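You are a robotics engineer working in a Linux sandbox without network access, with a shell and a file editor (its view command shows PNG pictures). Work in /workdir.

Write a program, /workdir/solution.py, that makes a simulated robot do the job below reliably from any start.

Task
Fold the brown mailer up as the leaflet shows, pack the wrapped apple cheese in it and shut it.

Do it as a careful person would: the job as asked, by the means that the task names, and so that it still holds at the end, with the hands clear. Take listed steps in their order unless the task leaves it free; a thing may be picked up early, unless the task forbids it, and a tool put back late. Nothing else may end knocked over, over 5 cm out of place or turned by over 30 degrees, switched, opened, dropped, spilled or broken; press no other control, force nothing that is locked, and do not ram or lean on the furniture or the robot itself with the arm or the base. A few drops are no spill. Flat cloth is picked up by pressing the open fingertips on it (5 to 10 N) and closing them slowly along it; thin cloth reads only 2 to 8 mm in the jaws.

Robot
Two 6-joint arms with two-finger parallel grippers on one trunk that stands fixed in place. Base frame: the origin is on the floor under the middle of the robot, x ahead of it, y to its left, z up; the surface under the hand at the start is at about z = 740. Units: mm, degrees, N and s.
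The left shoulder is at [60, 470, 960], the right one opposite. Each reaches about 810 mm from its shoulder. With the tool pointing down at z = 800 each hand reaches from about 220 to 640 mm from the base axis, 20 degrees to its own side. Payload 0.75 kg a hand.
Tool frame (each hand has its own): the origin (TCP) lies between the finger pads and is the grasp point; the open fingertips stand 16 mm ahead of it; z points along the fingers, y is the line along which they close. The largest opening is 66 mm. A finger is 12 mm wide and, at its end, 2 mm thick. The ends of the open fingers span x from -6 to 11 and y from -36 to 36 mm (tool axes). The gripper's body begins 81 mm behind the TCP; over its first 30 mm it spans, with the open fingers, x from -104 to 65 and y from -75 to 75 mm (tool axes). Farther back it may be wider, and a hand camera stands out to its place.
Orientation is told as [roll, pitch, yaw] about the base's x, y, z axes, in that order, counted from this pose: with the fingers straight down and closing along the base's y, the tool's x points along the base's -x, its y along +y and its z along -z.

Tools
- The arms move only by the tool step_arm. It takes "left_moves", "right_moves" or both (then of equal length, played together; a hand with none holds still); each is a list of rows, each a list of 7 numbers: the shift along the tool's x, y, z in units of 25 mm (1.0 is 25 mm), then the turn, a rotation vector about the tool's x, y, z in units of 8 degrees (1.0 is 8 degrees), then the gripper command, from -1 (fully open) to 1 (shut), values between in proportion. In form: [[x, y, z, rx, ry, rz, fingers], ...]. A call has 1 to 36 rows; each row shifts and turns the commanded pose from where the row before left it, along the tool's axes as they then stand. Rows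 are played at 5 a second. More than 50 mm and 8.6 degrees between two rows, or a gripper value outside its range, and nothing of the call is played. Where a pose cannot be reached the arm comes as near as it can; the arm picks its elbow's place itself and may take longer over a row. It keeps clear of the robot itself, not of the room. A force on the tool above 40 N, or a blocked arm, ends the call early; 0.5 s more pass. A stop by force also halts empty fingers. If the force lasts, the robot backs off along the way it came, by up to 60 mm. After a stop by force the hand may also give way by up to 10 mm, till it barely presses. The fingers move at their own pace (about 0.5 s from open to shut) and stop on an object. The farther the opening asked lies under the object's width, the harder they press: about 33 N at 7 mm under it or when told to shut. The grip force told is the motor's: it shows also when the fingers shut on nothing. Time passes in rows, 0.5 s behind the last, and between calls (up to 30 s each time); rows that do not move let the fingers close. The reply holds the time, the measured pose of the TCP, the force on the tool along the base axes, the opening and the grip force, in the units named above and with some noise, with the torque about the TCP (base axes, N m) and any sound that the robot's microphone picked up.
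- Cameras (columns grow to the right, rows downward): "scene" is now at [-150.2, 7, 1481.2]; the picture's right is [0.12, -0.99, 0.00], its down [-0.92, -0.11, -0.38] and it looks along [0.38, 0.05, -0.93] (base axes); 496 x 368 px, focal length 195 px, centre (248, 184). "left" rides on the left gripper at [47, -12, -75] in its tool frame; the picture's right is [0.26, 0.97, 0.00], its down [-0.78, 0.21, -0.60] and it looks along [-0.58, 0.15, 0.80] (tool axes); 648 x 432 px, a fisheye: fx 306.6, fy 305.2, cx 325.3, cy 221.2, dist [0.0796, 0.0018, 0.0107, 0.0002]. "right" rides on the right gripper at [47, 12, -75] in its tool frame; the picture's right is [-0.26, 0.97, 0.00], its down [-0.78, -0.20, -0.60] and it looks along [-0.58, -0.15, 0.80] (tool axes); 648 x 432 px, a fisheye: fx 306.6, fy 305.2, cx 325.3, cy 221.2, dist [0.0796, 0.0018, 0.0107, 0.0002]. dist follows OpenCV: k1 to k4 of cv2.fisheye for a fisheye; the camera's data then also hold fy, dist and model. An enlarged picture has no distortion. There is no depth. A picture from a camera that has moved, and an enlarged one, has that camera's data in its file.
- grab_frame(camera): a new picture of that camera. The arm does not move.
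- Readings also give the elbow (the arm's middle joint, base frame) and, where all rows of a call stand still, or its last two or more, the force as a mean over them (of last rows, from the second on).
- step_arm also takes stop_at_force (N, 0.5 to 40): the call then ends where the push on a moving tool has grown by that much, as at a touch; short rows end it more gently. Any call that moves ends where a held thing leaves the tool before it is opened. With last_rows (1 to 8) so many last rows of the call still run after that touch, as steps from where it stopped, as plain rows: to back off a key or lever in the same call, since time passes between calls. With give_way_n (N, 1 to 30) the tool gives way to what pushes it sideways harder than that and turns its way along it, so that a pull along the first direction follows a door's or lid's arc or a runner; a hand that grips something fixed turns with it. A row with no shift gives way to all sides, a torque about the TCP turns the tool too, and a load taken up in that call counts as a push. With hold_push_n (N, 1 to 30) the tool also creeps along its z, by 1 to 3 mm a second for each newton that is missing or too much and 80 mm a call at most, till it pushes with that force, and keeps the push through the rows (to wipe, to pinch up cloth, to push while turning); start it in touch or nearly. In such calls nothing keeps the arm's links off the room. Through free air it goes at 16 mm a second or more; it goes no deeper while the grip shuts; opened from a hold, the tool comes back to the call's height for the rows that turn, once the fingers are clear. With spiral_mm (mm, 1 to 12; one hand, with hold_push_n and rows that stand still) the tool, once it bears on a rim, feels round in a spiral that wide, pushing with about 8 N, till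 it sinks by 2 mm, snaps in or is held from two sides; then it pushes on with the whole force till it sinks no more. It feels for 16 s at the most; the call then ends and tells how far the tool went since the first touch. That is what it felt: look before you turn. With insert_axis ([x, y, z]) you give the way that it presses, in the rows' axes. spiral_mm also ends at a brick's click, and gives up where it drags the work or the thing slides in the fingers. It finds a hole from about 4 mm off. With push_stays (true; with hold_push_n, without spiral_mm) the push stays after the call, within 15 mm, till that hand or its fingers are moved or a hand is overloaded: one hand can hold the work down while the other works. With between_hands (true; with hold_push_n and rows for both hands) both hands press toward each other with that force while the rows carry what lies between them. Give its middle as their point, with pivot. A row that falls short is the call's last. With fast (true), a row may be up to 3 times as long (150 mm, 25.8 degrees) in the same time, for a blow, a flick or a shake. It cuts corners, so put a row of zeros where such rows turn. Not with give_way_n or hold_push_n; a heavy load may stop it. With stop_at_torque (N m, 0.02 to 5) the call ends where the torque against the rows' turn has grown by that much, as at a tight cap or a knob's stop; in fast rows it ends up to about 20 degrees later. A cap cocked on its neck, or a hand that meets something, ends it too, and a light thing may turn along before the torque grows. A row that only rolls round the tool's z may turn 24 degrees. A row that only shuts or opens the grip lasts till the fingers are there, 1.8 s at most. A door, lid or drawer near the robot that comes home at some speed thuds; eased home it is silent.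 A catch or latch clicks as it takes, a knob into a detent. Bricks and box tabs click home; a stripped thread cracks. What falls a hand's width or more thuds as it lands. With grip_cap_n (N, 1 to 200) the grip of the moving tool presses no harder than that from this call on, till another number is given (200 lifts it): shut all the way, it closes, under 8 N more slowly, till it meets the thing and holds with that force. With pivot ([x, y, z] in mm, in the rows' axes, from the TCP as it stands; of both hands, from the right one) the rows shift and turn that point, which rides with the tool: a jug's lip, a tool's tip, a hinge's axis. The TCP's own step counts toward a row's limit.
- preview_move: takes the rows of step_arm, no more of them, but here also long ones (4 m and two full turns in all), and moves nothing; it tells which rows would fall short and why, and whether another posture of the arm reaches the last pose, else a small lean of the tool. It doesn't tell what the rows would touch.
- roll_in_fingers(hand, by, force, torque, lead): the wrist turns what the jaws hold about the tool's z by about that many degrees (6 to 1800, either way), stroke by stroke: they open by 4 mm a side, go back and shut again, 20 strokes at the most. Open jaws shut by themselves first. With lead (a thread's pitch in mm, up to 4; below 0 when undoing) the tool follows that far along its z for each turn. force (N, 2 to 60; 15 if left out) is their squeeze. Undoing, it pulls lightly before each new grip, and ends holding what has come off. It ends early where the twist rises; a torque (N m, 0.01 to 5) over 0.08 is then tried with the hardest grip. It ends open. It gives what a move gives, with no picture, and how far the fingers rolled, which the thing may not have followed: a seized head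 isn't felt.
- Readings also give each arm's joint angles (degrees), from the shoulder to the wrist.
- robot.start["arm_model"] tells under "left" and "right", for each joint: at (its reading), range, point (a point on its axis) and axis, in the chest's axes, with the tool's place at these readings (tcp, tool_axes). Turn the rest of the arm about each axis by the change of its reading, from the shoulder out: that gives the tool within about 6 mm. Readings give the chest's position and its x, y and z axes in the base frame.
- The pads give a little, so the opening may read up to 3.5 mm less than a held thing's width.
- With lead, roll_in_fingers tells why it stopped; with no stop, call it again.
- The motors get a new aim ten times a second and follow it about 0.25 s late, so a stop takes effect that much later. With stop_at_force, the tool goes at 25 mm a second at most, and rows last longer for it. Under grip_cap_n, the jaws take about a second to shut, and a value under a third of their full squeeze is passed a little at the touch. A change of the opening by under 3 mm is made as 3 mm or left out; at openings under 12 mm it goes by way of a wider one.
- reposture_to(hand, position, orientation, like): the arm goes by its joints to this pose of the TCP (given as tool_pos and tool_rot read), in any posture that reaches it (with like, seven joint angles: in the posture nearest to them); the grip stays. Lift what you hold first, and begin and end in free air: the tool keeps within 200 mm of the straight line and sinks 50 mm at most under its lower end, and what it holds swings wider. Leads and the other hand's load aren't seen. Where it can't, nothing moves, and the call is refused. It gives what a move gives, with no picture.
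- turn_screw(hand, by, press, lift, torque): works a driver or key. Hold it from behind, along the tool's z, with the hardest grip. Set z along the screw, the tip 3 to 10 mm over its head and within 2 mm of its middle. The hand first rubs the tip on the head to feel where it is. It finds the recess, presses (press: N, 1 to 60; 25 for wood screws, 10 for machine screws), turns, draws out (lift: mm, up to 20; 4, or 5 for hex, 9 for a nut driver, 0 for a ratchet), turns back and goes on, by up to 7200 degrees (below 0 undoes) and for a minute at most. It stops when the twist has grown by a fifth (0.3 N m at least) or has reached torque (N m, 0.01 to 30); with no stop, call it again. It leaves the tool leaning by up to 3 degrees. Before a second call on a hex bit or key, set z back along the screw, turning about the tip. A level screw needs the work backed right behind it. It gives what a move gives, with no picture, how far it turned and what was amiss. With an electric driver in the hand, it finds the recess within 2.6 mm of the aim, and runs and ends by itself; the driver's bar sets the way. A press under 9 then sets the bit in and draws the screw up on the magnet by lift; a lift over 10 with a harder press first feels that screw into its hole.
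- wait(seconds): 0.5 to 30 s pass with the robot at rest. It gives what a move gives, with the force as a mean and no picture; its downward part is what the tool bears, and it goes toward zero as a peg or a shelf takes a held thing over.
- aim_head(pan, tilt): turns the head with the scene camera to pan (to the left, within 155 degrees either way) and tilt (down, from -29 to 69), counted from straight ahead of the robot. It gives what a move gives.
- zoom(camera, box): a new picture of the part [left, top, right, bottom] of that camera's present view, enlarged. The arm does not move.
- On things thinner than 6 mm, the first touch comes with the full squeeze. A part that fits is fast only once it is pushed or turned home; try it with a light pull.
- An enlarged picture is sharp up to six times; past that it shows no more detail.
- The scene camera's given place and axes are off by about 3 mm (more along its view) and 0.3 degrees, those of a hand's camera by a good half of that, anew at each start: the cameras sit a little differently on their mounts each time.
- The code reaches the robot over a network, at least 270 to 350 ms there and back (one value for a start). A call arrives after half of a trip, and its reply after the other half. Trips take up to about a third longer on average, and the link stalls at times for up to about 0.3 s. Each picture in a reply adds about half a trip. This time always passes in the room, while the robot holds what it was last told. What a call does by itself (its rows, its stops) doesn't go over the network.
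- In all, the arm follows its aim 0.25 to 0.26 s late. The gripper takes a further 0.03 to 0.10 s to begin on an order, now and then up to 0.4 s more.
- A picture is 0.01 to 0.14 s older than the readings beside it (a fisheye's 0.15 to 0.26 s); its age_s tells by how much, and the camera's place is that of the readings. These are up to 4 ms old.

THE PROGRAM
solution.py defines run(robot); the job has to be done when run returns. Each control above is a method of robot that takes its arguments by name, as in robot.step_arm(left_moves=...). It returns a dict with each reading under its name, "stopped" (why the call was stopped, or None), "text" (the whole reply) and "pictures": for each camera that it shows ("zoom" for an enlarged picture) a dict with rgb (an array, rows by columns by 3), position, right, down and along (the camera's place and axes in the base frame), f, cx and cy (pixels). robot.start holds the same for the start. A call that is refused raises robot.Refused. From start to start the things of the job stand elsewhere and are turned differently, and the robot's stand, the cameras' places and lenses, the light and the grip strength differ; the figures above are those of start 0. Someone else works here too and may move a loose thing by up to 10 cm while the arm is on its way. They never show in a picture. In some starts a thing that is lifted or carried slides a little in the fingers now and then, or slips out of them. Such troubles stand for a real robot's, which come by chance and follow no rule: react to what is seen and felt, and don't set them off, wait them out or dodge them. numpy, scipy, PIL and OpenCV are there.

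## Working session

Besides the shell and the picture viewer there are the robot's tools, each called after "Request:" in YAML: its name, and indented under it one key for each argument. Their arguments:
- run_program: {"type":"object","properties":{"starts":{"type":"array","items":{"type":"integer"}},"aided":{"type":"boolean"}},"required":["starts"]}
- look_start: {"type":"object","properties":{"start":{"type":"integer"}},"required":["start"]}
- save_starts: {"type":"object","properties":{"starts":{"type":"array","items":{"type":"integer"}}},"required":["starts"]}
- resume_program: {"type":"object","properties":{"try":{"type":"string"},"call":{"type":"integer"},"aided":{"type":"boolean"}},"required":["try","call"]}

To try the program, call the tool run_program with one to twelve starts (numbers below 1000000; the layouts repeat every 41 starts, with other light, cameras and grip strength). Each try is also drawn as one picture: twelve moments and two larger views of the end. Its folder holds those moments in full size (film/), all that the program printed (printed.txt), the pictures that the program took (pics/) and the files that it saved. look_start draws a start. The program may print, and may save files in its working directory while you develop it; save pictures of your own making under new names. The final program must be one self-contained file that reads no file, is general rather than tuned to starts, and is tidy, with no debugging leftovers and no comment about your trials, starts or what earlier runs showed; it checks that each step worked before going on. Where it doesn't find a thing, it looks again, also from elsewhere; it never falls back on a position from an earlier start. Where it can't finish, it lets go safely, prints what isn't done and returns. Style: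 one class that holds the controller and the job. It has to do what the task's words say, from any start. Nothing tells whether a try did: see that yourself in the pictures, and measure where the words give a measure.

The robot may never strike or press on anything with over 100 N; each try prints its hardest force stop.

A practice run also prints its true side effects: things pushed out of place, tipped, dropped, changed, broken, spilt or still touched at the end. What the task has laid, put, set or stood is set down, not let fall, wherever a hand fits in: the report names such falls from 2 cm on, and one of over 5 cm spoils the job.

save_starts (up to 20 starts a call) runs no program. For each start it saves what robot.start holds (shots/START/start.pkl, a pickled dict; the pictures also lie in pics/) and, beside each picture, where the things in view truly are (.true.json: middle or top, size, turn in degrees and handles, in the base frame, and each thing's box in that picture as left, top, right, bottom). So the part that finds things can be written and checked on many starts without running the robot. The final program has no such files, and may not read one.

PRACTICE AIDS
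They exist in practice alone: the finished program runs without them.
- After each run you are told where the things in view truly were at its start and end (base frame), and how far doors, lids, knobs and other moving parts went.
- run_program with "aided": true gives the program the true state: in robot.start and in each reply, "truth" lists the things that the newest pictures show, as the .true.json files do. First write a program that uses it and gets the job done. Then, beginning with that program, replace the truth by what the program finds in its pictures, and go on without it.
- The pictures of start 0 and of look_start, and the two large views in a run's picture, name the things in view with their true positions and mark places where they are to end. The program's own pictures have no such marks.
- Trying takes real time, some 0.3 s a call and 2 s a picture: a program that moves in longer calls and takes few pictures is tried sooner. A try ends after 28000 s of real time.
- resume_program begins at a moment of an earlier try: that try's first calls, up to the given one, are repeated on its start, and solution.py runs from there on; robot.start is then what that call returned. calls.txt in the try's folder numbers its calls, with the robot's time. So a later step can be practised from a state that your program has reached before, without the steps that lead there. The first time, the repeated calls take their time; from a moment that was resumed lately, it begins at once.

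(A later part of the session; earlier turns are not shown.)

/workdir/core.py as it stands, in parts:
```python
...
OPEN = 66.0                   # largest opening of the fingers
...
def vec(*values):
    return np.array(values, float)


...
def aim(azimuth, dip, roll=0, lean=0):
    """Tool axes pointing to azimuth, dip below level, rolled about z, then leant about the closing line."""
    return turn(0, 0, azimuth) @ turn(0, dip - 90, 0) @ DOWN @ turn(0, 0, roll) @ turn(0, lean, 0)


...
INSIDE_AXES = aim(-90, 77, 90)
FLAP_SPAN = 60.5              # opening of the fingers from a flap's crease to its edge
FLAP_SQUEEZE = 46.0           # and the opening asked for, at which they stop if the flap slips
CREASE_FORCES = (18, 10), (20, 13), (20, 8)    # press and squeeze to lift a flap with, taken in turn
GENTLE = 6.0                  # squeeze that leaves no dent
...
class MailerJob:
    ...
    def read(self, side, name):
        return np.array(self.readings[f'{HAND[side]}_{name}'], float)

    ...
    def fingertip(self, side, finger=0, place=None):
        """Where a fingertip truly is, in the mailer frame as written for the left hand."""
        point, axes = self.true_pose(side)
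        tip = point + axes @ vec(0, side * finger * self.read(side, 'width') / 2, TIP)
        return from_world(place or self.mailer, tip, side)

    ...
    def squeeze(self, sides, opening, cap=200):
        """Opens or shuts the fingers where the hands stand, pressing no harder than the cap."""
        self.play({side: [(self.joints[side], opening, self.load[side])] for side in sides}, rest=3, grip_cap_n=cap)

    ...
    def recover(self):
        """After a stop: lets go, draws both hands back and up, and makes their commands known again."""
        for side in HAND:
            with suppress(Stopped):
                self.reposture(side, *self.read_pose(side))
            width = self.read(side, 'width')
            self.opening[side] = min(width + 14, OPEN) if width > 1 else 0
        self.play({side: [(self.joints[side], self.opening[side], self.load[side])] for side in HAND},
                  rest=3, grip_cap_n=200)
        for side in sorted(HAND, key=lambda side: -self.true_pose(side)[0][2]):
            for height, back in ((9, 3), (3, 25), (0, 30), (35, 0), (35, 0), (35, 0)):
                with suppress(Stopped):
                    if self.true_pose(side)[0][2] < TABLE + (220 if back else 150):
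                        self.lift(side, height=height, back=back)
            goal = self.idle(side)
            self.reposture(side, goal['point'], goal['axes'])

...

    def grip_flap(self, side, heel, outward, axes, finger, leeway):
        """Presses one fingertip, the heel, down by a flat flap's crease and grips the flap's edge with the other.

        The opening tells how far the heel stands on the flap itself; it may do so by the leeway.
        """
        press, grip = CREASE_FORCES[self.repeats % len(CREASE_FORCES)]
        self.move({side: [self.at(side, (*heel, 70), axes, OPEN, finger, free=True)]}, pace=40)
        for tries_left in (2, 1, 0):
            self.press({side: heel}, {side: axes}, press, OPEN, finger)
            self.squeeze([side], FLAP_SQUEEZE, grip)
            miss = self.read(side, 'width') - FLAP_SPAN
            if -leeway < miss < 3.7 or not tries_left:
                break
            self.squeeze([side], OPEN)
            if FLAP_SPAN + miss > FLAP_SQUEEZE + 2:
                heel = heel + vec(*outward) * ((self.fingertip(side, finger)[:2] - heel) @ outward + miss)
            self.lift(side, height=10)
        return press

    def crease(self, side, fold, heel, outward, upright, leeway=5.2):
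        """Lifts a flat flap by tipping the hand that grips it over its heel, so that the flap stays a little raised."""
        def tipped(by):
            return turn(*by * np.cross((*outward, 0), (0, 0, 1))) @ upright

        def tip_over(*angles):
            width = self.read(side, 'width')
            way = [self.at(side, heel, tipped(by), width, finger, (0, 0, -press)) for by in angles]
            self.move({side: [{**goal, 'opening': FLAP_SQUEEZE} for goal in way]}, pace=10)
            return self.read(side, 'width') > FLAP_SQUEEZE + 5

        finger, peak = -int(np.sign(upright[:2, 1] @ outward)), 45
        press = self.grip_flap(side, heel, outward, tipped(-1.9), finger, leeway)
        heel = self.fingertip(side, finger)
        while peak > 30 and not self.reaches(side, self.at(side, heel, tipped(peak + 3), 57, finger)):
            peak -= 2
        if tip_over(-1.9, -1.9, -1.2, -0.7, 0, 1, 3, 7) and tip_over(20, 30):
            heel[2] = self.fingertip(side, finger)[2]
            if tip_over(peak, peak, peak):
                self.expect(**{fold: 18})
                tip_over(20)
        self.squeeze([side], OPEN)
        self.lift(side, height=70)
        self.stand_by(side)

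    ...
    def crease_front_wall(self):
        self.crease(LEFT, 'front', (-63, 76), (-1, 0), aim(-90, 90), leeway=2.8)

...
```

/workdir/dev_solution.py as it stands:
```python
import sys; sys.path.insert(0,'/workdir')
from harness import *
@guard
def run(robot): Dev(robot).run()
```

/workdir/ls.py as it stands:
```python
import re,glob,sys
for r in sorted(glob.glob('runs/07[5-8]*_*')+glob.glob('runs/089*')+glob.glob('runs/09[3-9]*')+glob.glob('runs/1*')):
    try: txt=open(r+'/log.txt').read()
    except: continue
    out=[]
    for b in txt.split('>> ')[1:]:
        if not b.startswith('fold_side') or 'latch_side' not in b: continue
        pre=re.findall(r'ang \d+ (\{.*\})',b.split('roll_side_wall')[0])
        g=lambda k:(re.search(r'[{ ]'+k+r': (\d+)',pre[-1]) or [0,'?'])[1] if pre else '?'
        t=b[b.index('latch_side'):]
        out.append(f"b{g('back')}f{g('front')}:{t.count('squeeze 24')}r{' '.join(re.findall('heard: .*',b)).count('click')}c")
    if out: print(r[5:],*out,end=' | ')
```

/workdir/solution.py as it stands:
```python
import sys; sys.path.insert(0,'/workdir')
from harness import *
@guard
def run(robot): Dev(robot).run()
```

```bash
cd /workdir && export OMP_NUM_THREADS=1 && python3 - <<'E'
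s=open('core.py').read()
def rep(a,b):
    global s
    assert s.count(a)==1,(a,s.count(a))
    s=s.replace(a,b)
rep('''FLAP_SPAN = 60.5              # opening of the fingers from a flap's crease to its edge
FLAP_SQUEEZE = 46.0           # and the opening asked for, at which they stop if the flap slips
''','''FLAP_SPAN = 55.5, 64.5        # openings of the fingers that reach from a flap's crease to its edge
STIFF_FLAP_SPAN = 57.5, 60.9  # the same for a long crease, where the heel has to stand on the flap itself
FLAP_SQUEEZE = 46.0           # the opening asked for, at which the fingers stop if the flap slips
''')
rep("def grip_flap(self, side, heel, outward, axes, finger, leeway):","def grip_flap(self, side, heel, outward, axes, finger, span):")
rep("The opening tells how far the heel stands on the flap itself; it may do so by the leeway.","The opening tells where the heel stands; it is set down anew until the opening lies within the span.")
rep('''        for tries_left in (2, 1, 0):
''','''        for tries_left in (3, 2, 1, 0):
''')
rep('''            miss = self.read(side, 'width') - FLAP_SPAN
            if -leeway < miss < 3.7 or not tries_left:
                break
            self.squeeze([side], OPEN)
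            if FLAP_SPAN + miss > FLAP_SQUEEZE + 2:
                heel = heel + vec(*outward) * ((self.fingertip(side, finger)[:2] - heel) @ outward + miss)
''','''            width = self.read(side, 'width')
            if span[0] < width < span[1] or not tries_left:
                break
            self.squeeze([side], OPEN)
            if width > FLAP_SQUEEZE + 2:
                stands = (self.fingertip(side, finger)[:2] - heel) @ outward
                heel = heel + vec(*outward) * (stands + width - np.mean(span))
''')
rep("upright, leeway=5.2):","upright, span=FLAP_SPAN):")
rep("tipped(-1.9), finger, leeway)","tipped(-1.9), finger, span)")
rep("(-63, 76), (-1, 0), aim(-90, 90), leeway=2.8)","(-63.7, 76), (-1, 0), aim(-90, 90), STIFF_FLAP_SPAN)")
open('core.py','w').write(s)
E
grep -n "FLAP_SPAN\|leeway" core.py | cut -c1-140; timeout 400 python3 dr.py 304 {} 400 2>&1 | tail -3 | head -1; awk 'length>120' core.py | wc -l; cp core.py core_v9.py; cp dev_solution.py solution.py
```

```text
594:FLAP_SPAN = 55.5, 64.5        # openings of the fingers that reach from a flap's crease to its edge
595:STIFF_FLAP_SPAN = 57.5, 60.9  # the same for a long crease, where the heel has to stand on the flap itself
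619:        self.slack = 1                                              # share of the usual leeway in the mailer's place
1202:    def crease(self, side, fold, heel, outward, upright, span=FLAP_SPAN):
1234:        self.crease(LEFT, 'front', (-63.7, 76), (-1, 0), aim(-90, 90), STIFF_FLAP_SPAN)
The mailer is folded and shut, with the cheese in it.
0
```

Request:
run_program:
  starts: [1058,1010,1063,1044]
  aided: true

```text
start 1058: the program ran to its end; ended at 1135 s after 531 calls; force stops 0; side effects: none; picture: runs/099_start1058/film.png
truly, at the start (base frame, mm): brown mailer middle [357.0, 164.0, 741.0], turned -79.0 degrees; wrapped apple cheese middle [370.0, -170.0, 756.0], turned -90.0 degrees; brown mailer inside top [361.0, 165.0, 743.0], turned -79.0 degrees; brown mailer left back ear middle [425.0, 302.0, 741.0], turned to 0.0 degrees (shut 90.0, open 0.0); brown mailer right inner wall middle [394.0, -31.0, 741.0], turned to 0.0 degrees (shut 90.0, open 0.0); brown mailer right wall top middle [388.0, 3.0, 741.0], turned to 0.0 degrees (shut 90.0, open 0.0); brown mailer left outer wall middle [333.0, 292.0, 741.0], turned to 0.0 degrees (shut 90.0, open 0.0); brown mailer right outer wall middle [381.0, 37.0, 741.0], turned to 0.0 degrees (shut 90.0, open 0.0); brown mailer left wall top middle [327.0, 326.0, 741.0], turned to 0.0 degrees (shut 90.0, open 0.0); brown mailer left lid wing middle [519.0, 307.0, 741.0], turned to 0.0 degrees (shut 90.0, open 0.0); brown mailer right front ear middle [290.0, 27.0, 741.0], turned to -0.0 degrees (shut 90.0, open 0.0); brown mailer back wall middle [449.0, 182.0, 741.0], turned to -0.0 degrees (shut 90.0, open 0.0); brown mailer left inner wall middle [320.0, 360.0, 741.0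], turned to 0.0 degrees (shut 90.0, open 0.0); brown mailer lid middle [539.0, 199.0, 741.0], turned to 0.0 degrees (shut 90.0, open 0.0); brown mailer right back ear middle [470.0, 61.0, 741.0], turned to 0.0 degrees (shut 90.0, open 0.0); brown mailer left front ear middle [244.0, 268.0, 741.0], turned to -0.0 degrees (shut 90.0, open 0.0)
truly, at the end (base frame, mm): brown mailer middle [399.0, 11.0, 741.0], turned -92.0 degrees; brown mailer right wall top middle [396.0, -84.0, 805.0], turned to 82.4 degrees (shut 90.0, open 0.0); brown mailer left wall top middle [402.0, 106.0, 805.0], turned to 80.5 degrees (shut 90.0, open 0.0); brown mailer right outer wall middle [396.0, -88.0, 773.0], turned to 89.7 degrees (shut 90.0, open 0.0); brown mailer left outer wall middle [402.0, 109.0, 773.0], turned to 89.6 degrees (shut 90.0, open 0.0); brown mailer right inner wall middle [396.0, -81.0, 774.0], turned to 98.0 degrees (shut 90.0, open 0.0); brown mailer right front ear middle [361.0, -83.0, 772.0], turned to 89.6 degrees (shut 90.0, open 0.0); brown mailer right back ear middle [429.0, -85.0, 771.0], turned to 89.6 degrees (shut 90.0, open 0.0); brown mailer left inner wall middle [402.0, 102.0, 775.0], turned to 98.8 degrees (shut 90.0, open 0.0); brown mailer right lid wing middle [396.0, -77.0, 779.0], turned to 87.9 degrees (shut 90.0, open 0.0); brown mailer left front ear middle [368.0, 107.0, 772.0], turned to 89.5 degrees (shut 90.0, open 0.0); brown mailer left back ear middle [435.0, 105.0, 771.0], turned to 89.6 degrees (shut 90.0, open 0.0); brown mailer left lid wing middle [402.0, 98.0, 779.0], turned to 89.0 degrees (shut 90.0, open 0.0); brown mailer lid middle [399.0, 11.0, 802.0], turned to 91.0 degrees (shut 90.0, open 0.0); brown mailer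 tuck flap middle [340.0, 13.0, 772.0], turned to 88.6 degrees (shut 90.0, open 0.0); brown mailer back wall middle [460.0, 9.0, 773.0], turned to 91.2 degrees (shut 90.0, open 0.0)
truly, parts that move: brown mailer left back ear turns from 90 (shut) to 0 (open) degrees: 0 at the start, -53.7 to 154.5 on the way, 89.6 at the end; brown mailer right inner wall turns from 90 (shut) to 0 (open) degrees: 0 at the start, 0 to 109.8 on the way, 98 at the end; brown mailer right wall top turns from 90 (shut) to 0 (open) degrees: 0 at the start, -0.9 to 102.4 on the way, 82.4 at the end; brown mailer left outer wall turns from 90 (shut) to 0 (open) degrees: 0 at the start, -0.6 to 89.9 on the way, 89.6 at the end; brown mailer right outer wall turns from 90 (shut) to 0 (open) degrees: 0 at the start, -0.1 to 90.4 on the way, 89.7 at the end; brown mailer left wall top turns from 90 (shut) to 0 (open) degrees: 0 at the start, -0.4 to 104.4 on the way, 80.5 at the end; brown mailer left lid wing turns from 90 (shut) to 0 (open) degrees: 0 at the start, 0 to 90 on the way, 89 at the end; brown mailer right front ear turns from 90 (shut) to 0 (open) degrees: -0 at the start, -64.9 to 148.7 on the way, 89.6 at the end

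start 1010: the program ran to its end; ended at 1250 s after 590 calls; force stops 0; side effects: none; picture: runs/099_start1010/film.png
truly, at the start (base frame, mm): brown mailer middle [455.0, 258.0, 741.0], turned -67.0 degrees; wrapped apple cheese middle [456.0, -83.0, 756.0], turned -90.0 degrees; brown mailer inside top [459.0, 260.0, 743.0], turned -67.0 degrees; brown mailer left outer wall middle [404.0, 378.0, 741.0], turned to 0.0 degrees (shut 90.0, open 0.0); brown mailer left wall top middle [390.0, 410.0, 741.0], turned to 0.0 degrees (shut 90.0, open 0.0); brown mailer left front ear middle [322.0, 335.0, 741.0], turned to -0.0 degrees (shut 90.0, open 0.0); brown mailer left inner wall middle [377.0, 442.0, 741.0], turned to 0.0 degrees (shut 90.0, open 0.0); brown mailer left back ear middle [491.0, 407.0, 741.0], turned to 0.0 degrees (shut 90.0, open 0.0); brown mailer front wall middle [370.0, 222.0, 741.0], turned to 0.0 degrees (shut 90.0, open 0.0); brown mailer back wall middle [541.0, 295.0, 741.0], turned to -0.0 degrees (shut 90.0, open 0.0); brown mailer left lid wing middle [582.0, 433.0, 741.0], turned to 0.0 degrees (shut 90.0, open 0.0); brown mailer lid middle [624.0, 331.0, 741.0], turned to 0.0 degrees (shut 90.0, open 0.0); brown mailer right front ear middle [419.0, 110.0, 741.0], turned to -0.0 degrees (shut 90.0, open 0.0); brown mailer right outer wall middle [506.0, 139.0, 741.0], turned to 0.0 degrees (shut 90.0, open 0.0); brown mailer right back ear middle [587.0, 182.0, 741.0], turned to 0.0 degrees (shut 90.0, open 0.0); brown mailer right wall top middle [520.0, 107.0, 741.0], turned to 0.0 degrees (shut 90.0, open 0.0)
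truly, at the end (base frame, mm): brown mailer middle [391.0, 0.0, 741.0], turned -89.0 degrees; wrapped apple cheese middle [393.0, 1.0, 759.0], turned 2.0 degrees; brown mailer right wall top middle [393.0, -95.0, 805.0], turned to 81.8 degrees (shut 90.0, open 0.0); brown mailer left wall top middle [390.0, 95.0, 805.0], turned to 81.7 degrees (shut 90.0, open 0.0); brown mailer right outer wall middle [393.0, -99.0, 773.0], turned to 89.7 degrees (shut 90.0, open 0.0); brown mailer left outer wall middle [390.0, 98.0, 773.0], turned to 89.6 degrees (shut 90.0, open 0.0); brown mailer right inner wall middle [393.0, -92.0, 774.0], turned to 98.5 degrees (shut 90.0, open 0.0); brown mailer right front ear middle [359.0, -96.0, 772.0], turned to 89.6 degrees (shut 90.0, open 0.0); brown mailer left inner wall middle [390.0, 91.0, 774.0], turned to 97.6 degrees (shut 90.0, open 0.0); brown mailer left front ear middle [356.0, 94.0, 772.0], turned to 89.5 degrees (shut 90.0, open 0.0); brown mailer right lid wing middle [393.0, -88.0, 779.0], turned to 87.9 degrees (shut 90.0, open 0.0); brown mailer left back ear middle [423.0, 96.0, 771.0], turned to 89.6 degrees (shut 90.0, open 0.0); brown mailer left lid wing middle [390.0, 87.0, 779.0], turned to 89.0 degrees (shut 90.0, open 0.0); brown mailer lid middle [392.0, 0.0, 802.0], turned to 91.0 degrees (shut 90.0, open 0.0); brown mailer tuck flap middle [333.0, -1.0, 772.0], turned to 88.6 degrees (shut 90.0, open 0.0); brown mailer front wall middle [330.0, -1.0, 773.0], turned to 89.2 degrees (shut 90.0, open 0.0)
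truly, parts that move: brown mailer left outer wall turns from 90 (shut) to 0 (open) degrees: 0 at the start, -1 to 90.3 on the way, 89.6 at the end; brown mailer left wall top turns from 90 (shut) to 0 (open) degrees: 0 at the start, -0.4 to 110.5 on the way, 81.7 at the end; brown mailer left front ear turns from 90 (shut) to 0 (open) degrees: -0 at the start, -67.4 to 150.4 on the way, 89.5 at the end; brown mailer left inner wall turns from 90 (shut) to 0 (open) degrees: 0 at the start, 0 to 106.7 on the way, 97.6 at the end; brown mailer left back ear turns from 90 (shut) to 0 (open) degrees: 0 at the start, -44.5 to 150.9 on the way, 89.6 at the end; brown mailer front wall turns from 90 (shut) to 0 (open) degrees: 0 at the start, 0 to 158.5 on the way, 89.2 at the end; brown mailer back wall turns from 90 (shut) to 0 (open) degrees: -0 at the start, -0 to 152.1 on the way, 91.1 at the end; brown mailer left lid wing turns from 90 (shut) to 0 (open) degrees: 0 at the start, 0 to 89.6 on the way, 89 at the end

start 1063: the program ran to its end; ended at 1229 s after 562 calls; force stops 0; side effects: none; picture: runs/099_start1063/film.png
truly, at the start (base frame, mm): brown mailer middle [318.0, 247.0, 741.0], turned -77.0 degrees; wrapped apple cheese middle [341.0, -133.0, 756.0], turned -87.0 degrees; brown mailer inside top [322.0, 248.0, 743.0], turned -77.0 degrees; brown mailer right inner wall middle [363.0, 53.0, 741.0], turned to 0.0 degrees (shut 90.0, open 0.0); brown mailer right front ear middle [257.0, 107.0, 741.0], turned to -0.0 degrees (shut 90.0, open 0.0); brown mailer right wall top middle [355.0, 87.0, 741.0], turned to 0.0 degrees (shut 90.0, open 0.0); brown mailer right outer wall middle [348.0, 121.0, 741.0], turned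 to 0.0 degrees (shut 90.0, open 0.0); brown mailer right back ear middle [435.0, 149.0, 741.0], turned to 0.0 degrees (shut 90.0, open 0.0); brown mailer left back ear middle [380.0, 387.0, 741.0], turned to 0.0 degrees (shut 90.0, open 0.0); brown mailer front wall middle [228.0, 227.0, 741.0], turned to 0.0 degrees (shut 90.0, open 0.0); brown mailer left outer wall middle [289.0, 374.0, 741.0], turned to 0.0 degrees (shut 90.0, open 0.0); brown mailer left wall top middle [281.0, 408.0, 741.0], turned to 0.0 degrees (shut 90.0, open 0.0); brown mailer left inner wall middle [274.0, 441.0, 741.0], turned to 0.0 degrees (shut 90.0, open 0.0); brown mailer left lid wing middle [474.0, 397.0, 741.0], turned to 0.0 degrees (shut 90.0, open 0.0); brown mailer back wall middle [409.0, 268.0, 741.0], turned to -0.0 degrees (shut 90.0, open 0.0); brown mailer lid middle [498.0, 289.0, 741.0], turned to 0.0 degrees (shut 90.0, open 0.0)
truly, at the end (base frame, mm): brown mailer middle [398.0, 13.0, 741.0], turned -92.0 degrees; brown mailer right wall top middle [394.0, -82.0, 805.0], turned to 88.5 degrees (shut 90.0, open 0.0); brown mailer left wall top middle [402.0, 108.0, 805.0], turned to 80.6 degrees (shut 90.0, open 0.0); brown mailer right outer wall middle [394.0, -85.0, 773.0], turned to 89.6 degrees (shut 90.0, open 0.0); brown mailer left outer wall middle [402.0, 112.0, 773.0], turned to 89.6 degrees (shut 90.0, open 0.0); brown mailer right inner wall middle [394.0, -79.0, 774.0], turned to 91.9 degrees (shut 90.0, open 0.0); brown mailer right front ear middle [359.0, -80.0, 772.0], turned to 89.5 degrees (shut 90.0, open 0.0); brown mailer right lid wing middle [394.0, -75.0, 779.0], turned to 87.9 degrees (shut 90.0, open 0.0); brown mailer left front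 ear middle [367.0, 110.0, 772.0], turned to 89.5 degrees (shut 90.0, open 0.0); brown mailer left inner wall middle [402.0, 105.0, 775.0], turned to 98.7 degrees (shut 90.0, open 0.0); brown mailer left lid wing middle [402.0, 101.0, 779.0], turned to 89.0 degrees (shut 90.0, open 0.0); brown mailer left back ear middle [435.0, 107.0, 771.0], turned to 89.6 degrees (shut 90.0, open 0.0); brown mailer lid middle [398.0, 13.0, 802.0], turned to 91.0 degrees (shut 90.0, open 0.0); brown mailer back wall middle [459.0, 11.0, 773.0], turned to 91.2 degrees (shut 90.0, open 0.0); brown mailer tuck flap middle [339.0, 16.0, 772.0], turned to 88.6 degrees (shut 90.0, open 0.0); brown mailer front wall middle [336.0, 16.0, 773.0], turned to 89.2 degrees (shut 90.0, open 0.0)
truly, parts that move: brown mailer right inner wall turns from 90 (shut) to 0 (open) degrees: 0 at the start, 0 to 109.3 on the way, 91.9 at the end; brown mailer right front ear turns from 90 (shut) to 0 (open) degrees: -0 at the start, -70.8 to 145.6 on the way, 89.5 at the end; brown mailer right wall top turns from 90 (shut) to 0 (open) degrees: 0 at the start, -0.3 to 100.6 on the way, 88.5 at the end; brown mailer right outer wall turns from 90 (shut) to 0 (open) degrees: 0 at the start, -0.1 to 90.4 on the way, 89.6 at the end; brown mailer right back ear turns from 90 (shut) to 0 (open) degrees: 0 at the start, -51.8 to 155.2 on the way, 89.5 at the end; brown mailer left back ear turns from 90 (shut) to 0 (open) degrees: 0 at the start, -51.9 to 152.1 on the way, 89.6 at the end; brown mailer front wall turns from 90 (shut) to 0 (open) degrees: 0 at the start, 0 to 158.6 on the way, 89.2 at the end; brown mailer left outer wall turns from 90 (shut) to 0 (open) degrees: 0 at the start, -0.6 to 90 on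 the way, 89.6 at the end

start 1044: the program ran to its end; ended at 1153 s after 535 calls; force stops 0; side effects: none; picture: runs/099_start1044/film.png
truly, at the start (base frame, mm): brown mailer middle [282.0, 215.0, 741.0], turned -104.0 degrees; wrapped apple cheese middle [303.0, -128.0, 756.0], turned -99.0 degrees; brown mailer inside top [286.0, 214.0, 743.0], turned -104.0 degrees; brown mailer right inner wall middle [235.0, 21.0, 741.0], turned to 0.0 degrees (shut 90.0, open 0.0); brown mailer right wall top middle [243.0, 55.0, 741.0], turned to 0.0 degrees (shut 90.0, open 0.0); brown mailer right back ear middle [342.0, 74.0, 741.0], turned to 0.0 degrees (shut 90.0, open 0.0); brown mailer right outer wall middle [251.0, 88.0, 741.0], turned to 0.0 degrees (shut 90.0, open 0.0); brown mailer right lid wing middle [436.0, 64.0, 741.0], turned to 0.0 degrees (shut 90.0, open 0.0); brown mailer right front ear middle [164.0, 118.0, 741.0], turned to -0.0 degrees (shut 90.0, open 0.0); brown mailer left inner wall middle [329.0, 408.0, 741.0], turned to 0.0 degrees (shut 90.0, open 0.0); brown mailer left wall top middle [321.0, 375.0, 741.0], turned to 0.0 degrees (shut 90.0, open 0.0); brown mailer left outer wall middle [313.0, 341.0, 741.0], turned to 0.0 degrees (shut 90.0, open 0.0); brown mailer back wall middle [373.0, 193.0, 741.0], turned to -0.0 degrees (shut 90.0, open 0.0); brown mailer left front ear middle [222.0, 355.0, 741.0], turned to -0.0 degrees (shut 90.0, open 0.0); brown mailer left back ear middle [400.0, 312.0, 741.0], turned to 0.0 degrees (shut 90.0, open 0.0); brown mailer lid middle [461.0, 171.0, 741.0], turned to 0.0 degrees (shut 90.0, open 0.0)
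truly, at the end (base frame, mm): brown mailer middle [395.0, 1.0, 741.0], turned -89.0 degrees; brown mailer left wall top middle [394.0, 96.0, 805.0], turned to 81.6 degrees (shut 90.0, open 0.0); brown mailer right wall top middle [397.0, -94.0, 805.0], turned to 81.4 degrees (shut 90.0, open 0.0); brown mailer left outer wall middle [394.0, 99.0, 773.0], turned to 89.6 degrees (shut 90.0, open 0.0); brown mailer right outer wall middle [397.0, -98.0, 773.0], turned to 89.6 degrees (shut 90.0, open 0.0); brown mailer left inner wall middle [394.0, 92.0, 774.0], turned to 97.7 degrees (shut 90.0, open 0.0); brown mailer left front ear middle [359.0, 95.0, 772.0], turned to 89.5 degrees (shut 90.0, open 0.0); brown mailer left back ear middle [427.0, 96.0, 771.0], turned to 89.6 degrees (shut 90.0, open 0.0); brown mailer left lid wing middle [394.0, 88.0, 779.0], turned to 89.0 degrees (shut 90.0, open 0.0); brown mailer right inner wall middle [397.0, -91.0, 775.0], turned to 97.9 degrees (shut 90.0, open 0.0); brown mailer right front ear middle [362.0, -95.0, 772.0], turned to 89.5 degrees (shut 90.0, open 0.0); brown mailer right lid wing middle [397.0, -87.0, 779.0], turned to 89.0 degrees (shut 90.0, open 0.0); brown mailer lid middle [395.0, 1.0, 802.0], turned to 91.0 degrees (shut 90.0, open 0.0); brown mailer tuck flap middle [336.0, 0.0, 772.0], turned to 88.6 degrees (shut 90.0, open 0.0); brown mailer front wall middle [333.0, 0.0, 773.0], turned to 89.2 degrees (shut 90.0, open 0.0); brown mailer back wall middle [456.0, 2.0, 773.0], turned to 91.2 degrees (shut 90.0, open 0.0)
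truly, parts that move: brown mailer right inner wall turns from 90 (shut) to 0 (open) degrees: 0 at the start, 0 to 108.7 on the way, 97.9 at the end; brown mailer right wall top turns from 90 (shut) to 0 (open) degrees: 0 at the start, -3.7 to 102.4 on the way, 81.4 at the end; brown mailer right back ear turns from 90 (shut) to 0 (open) degrees: 0 at the start, -51 to 155.3 on the way, 89.5 at the end; brown mailer right outer wall turns from 90 (shut) to 0 (open) degrees: 0 at the start, -0.2 to 90.4 on the way, 89.6 at the end; brown mailer right lid wing turns from 90 (shut) to 0 (open) degrees: 0 at the start, -0.6 to 90.7 on the way, 89 at the end; brown mailer right front ear turns from 90 (shut) to 0 (open) degrees: -0 at the start, -67.4 to 147.4 on the way, 89.5 at the end; brown mailer left inner wall turns from 90 (shut) to 0 (open) degrees: 0 at the start, 0 to 106.3 on the way, 97.7 at the end; brown mailer left wall top turns from 90 (shut) to 0 (open) degrees: 0 at the start, -0.3 to 101.9 on the way, 81.6 at the end
```

```bash
cd /workdir && python3 an.py 099; python3 ls.py | tr '|' '\n' | grep " 099"; for d in runs/099_*; do awk '/^>> crease_front_wall/{f=1} /^>> overbend_front/{f=0} f' $d/log.txt | grep "squeeze 46" | sed 's/.* w \([0-9.]*\) .*/\1/' | tr '\n' ' '; echo; done
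```

```text
099_start1010 oback#278 [-13,6,5]; shift_mailer#297 again; wings#555 {left wing: 86>98, right wing: 86>99} | The mailer is folded and shut, with the cheese in it.
099_start1044 wings#499 {left wing: 86>99}; crease_tuck#512 {left wing: 87>99} | The mailer is folded and shut, with the cheese in it.
099_start1058  | The mailer is folded and shut, with the cheese in it.
099_start1063 crease_front#244 [10,-4,-1] ["left hand out of reach, approached as far as the arm can: ; crease_tuck#537 {tuck: 46>52}; shut_lid#562 {right wing: 88>70} | The mailer is folded and shut, with the cheese in it.
 099_start1010 b79f87:2r2c b88f88:1r2c 
 099_start1044 b81f86:1r2c b88f88:2r2c 
 099_start1058 b82f85:1r2c b88f88:1r2c 
 099_start1063 b80f87:1r2c b88f88:1r2c 
55.6 59.2 
57.8 
59.8 
56.2 58.7 
```

```bash
cd /workdir && awk '/^>> shift_mailer/{f=1} /^>> overbend_front/{f=0} f' runs/099_start1063/log.txt | cut -c1-200 | grep -v " go$" | sed 's/ \+/ /g' | sed -n 1,22p; grep -n "^WORK_X\|^FLAT_PLACE" core.py
```

```text
>> shift_mailer
201 l tip [ -1.2 134.4 4.3] err [ 0.1 -0.2 0.2] F [ 0.6 -3.8 14.6] w 0.0 pressed
207 r tip [ 0.4 130.1 3.4] err [-0.5 0.3 0. ] F [-1.9 -4.4 15.1] w 0.0 pressed
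208 l tip [ 49.8 116.3 4.4] err [ 4. -0.7 0.7] F [-7.1 3.9 15.5] w 0.0 [ 49.8 116.3 4.4] slide
208 r tip [ 45.1 147.4 2.6] err [-2.5 0.6 -0.8] F [-10. -2.8 14.3] w 0.0 [ 45.1 147.4 2.6] slide
209 l tip [94.6 99.2 4.5] err [ 1.7 -0.4 0.1] F [-8.9 5.7 15. ] w 0.0 [94.6 99.2 4.5] slide
209 r tip [ 96. 167.2 2. ] err [ 1.5 -1.8 -0.6] F [-10.6 -2.3 14.2] w 0.0 [ 96. 167.2 2. ] slide
 ang 212 {Rinner: 20, Linner: 16, back: 39} [394.0, 1.0, 742.0] 0.0 0
== shift_mailer: call 215 t 401.3 393.3 2.6 0.1
>> crease_front_wall
220 l tip [-95.4 73.2 2.3] err [ 0.2 -0.5 0.2] F [-3.7 4.9 26.7] w 65.5 pressed
221 l tip [-63. 73.4 3.3] err [ 4.4 -0.4 -0.2] F [-0.4 2.9 22.1] w 56.2 [-119.1 73.2 0.5] squeeze 46.0 9.4
 ! 222 ["left hand out of reach, approached as far as the arm can: row 1 (row 1: the arm can't take that pose from this posture; short by 0.0 mm and 3.0 degrees)"]
225 l tip [-59.5 72.7 3.3] err [ 3.1 -1.2 -0.2] F [-2.1 6.7 22.3] w 65.9 [-125.4 72.4 0.4] squeeze 66.0 0.1
232 l tip [-89.2 76.4 1.8] err [-0.5 0.6 -0.8] F [-3.4 3.8 26.4] w 65.5 pressed
233 l tip [-55.6 75.7 3.7] err [ 3.7 -0. 0. ] F [-1. 1.4 24.1] w 58.7 [-114.3 75.8 1.5] squeeze 46.0 9.7
234 l tip [-55.4 76.2 3.8] err [0.2 0.4 0.1] F [-6.2 8.9 24.9] w 58.7 [-113.7 76.3 11. ] tip_over
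235 l tip [-55. 76. 4.8] err [0.4 0.3 1. ] F [-6.1 5.7 22.8] w 58.7 [-106. 76.2 33.9] tip_over
236 l tip [-53.3 75.9 5.5] err [2. 0.2 0.6] F [-7.9 7.7 24.6] w 58.7 [-95.3 76.1 46.5] tip_over
237 l tip [-54.9 75.9 4.8] err [ 0.4 0.3 -0.3] F [ 3.8 -5. 12.4] w 58.7 [-110.3 76.1 24.3] tip_over
238 l tip [-54.5 75.3 5.2] err [-2.1 -0.2 1.3] F [ 1.2 -0.9 4.2] w 65.2 [-115.9 75.7 27.1] squeeze 66.0 0.0
 ang 241 {Rinner: 20, front: 15, Linner: 16, back: 38} [405.0, -4.0, 742.0] -1.0 0
585:FLAT_PLACE = {'x': 304.0, 'y': 35.0, 'heading': 0.0}     # where the base lies while the blank is flat
586:WORK_X = 397.0                # and how far ahead of the arms once the lid is off the table
```

```bash
cd /workdir && cp core.py solution.py && cp core.py final_v2.py && python3 -m pyflakes solution.py 2>&1 | head -5; grep -n "open(\|pickle\|truth\|import \|^class \|print(" solution.py | cut -c1-130; grep -n -i "trial\|earlier run\|start [0-9]\|debug\|todo" solution.py; md5sum solution.py
```

```text
python3.13: No module named pyflakes
2:import re
3:from collections import Counter
4:from contextlib import suppress
6:import cv2
7:import numpy as np
8:from scipy.optimize import least_squares
9:from scipy.spatial.distance import cdist
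10:from scipy.spatial.transform import Rotation
601:class Stopped(Exception):
605:class MailerJob:
1683:            print(f"{name.replace('_', ' ')} was cut short: {problem}")
1702:            print(f"Not done: {step[0].replace('_', ' ')} and all that follows it ({problem}).")
1704:            print('The mailer is folded and shut, with the cheese in it.')
1706:                print(f'Not done: the tabs of the {HAND[side]} wall were not heard to click home.')
fb3aaee890bbb7085391ce49183e1b8b  solution.py
```

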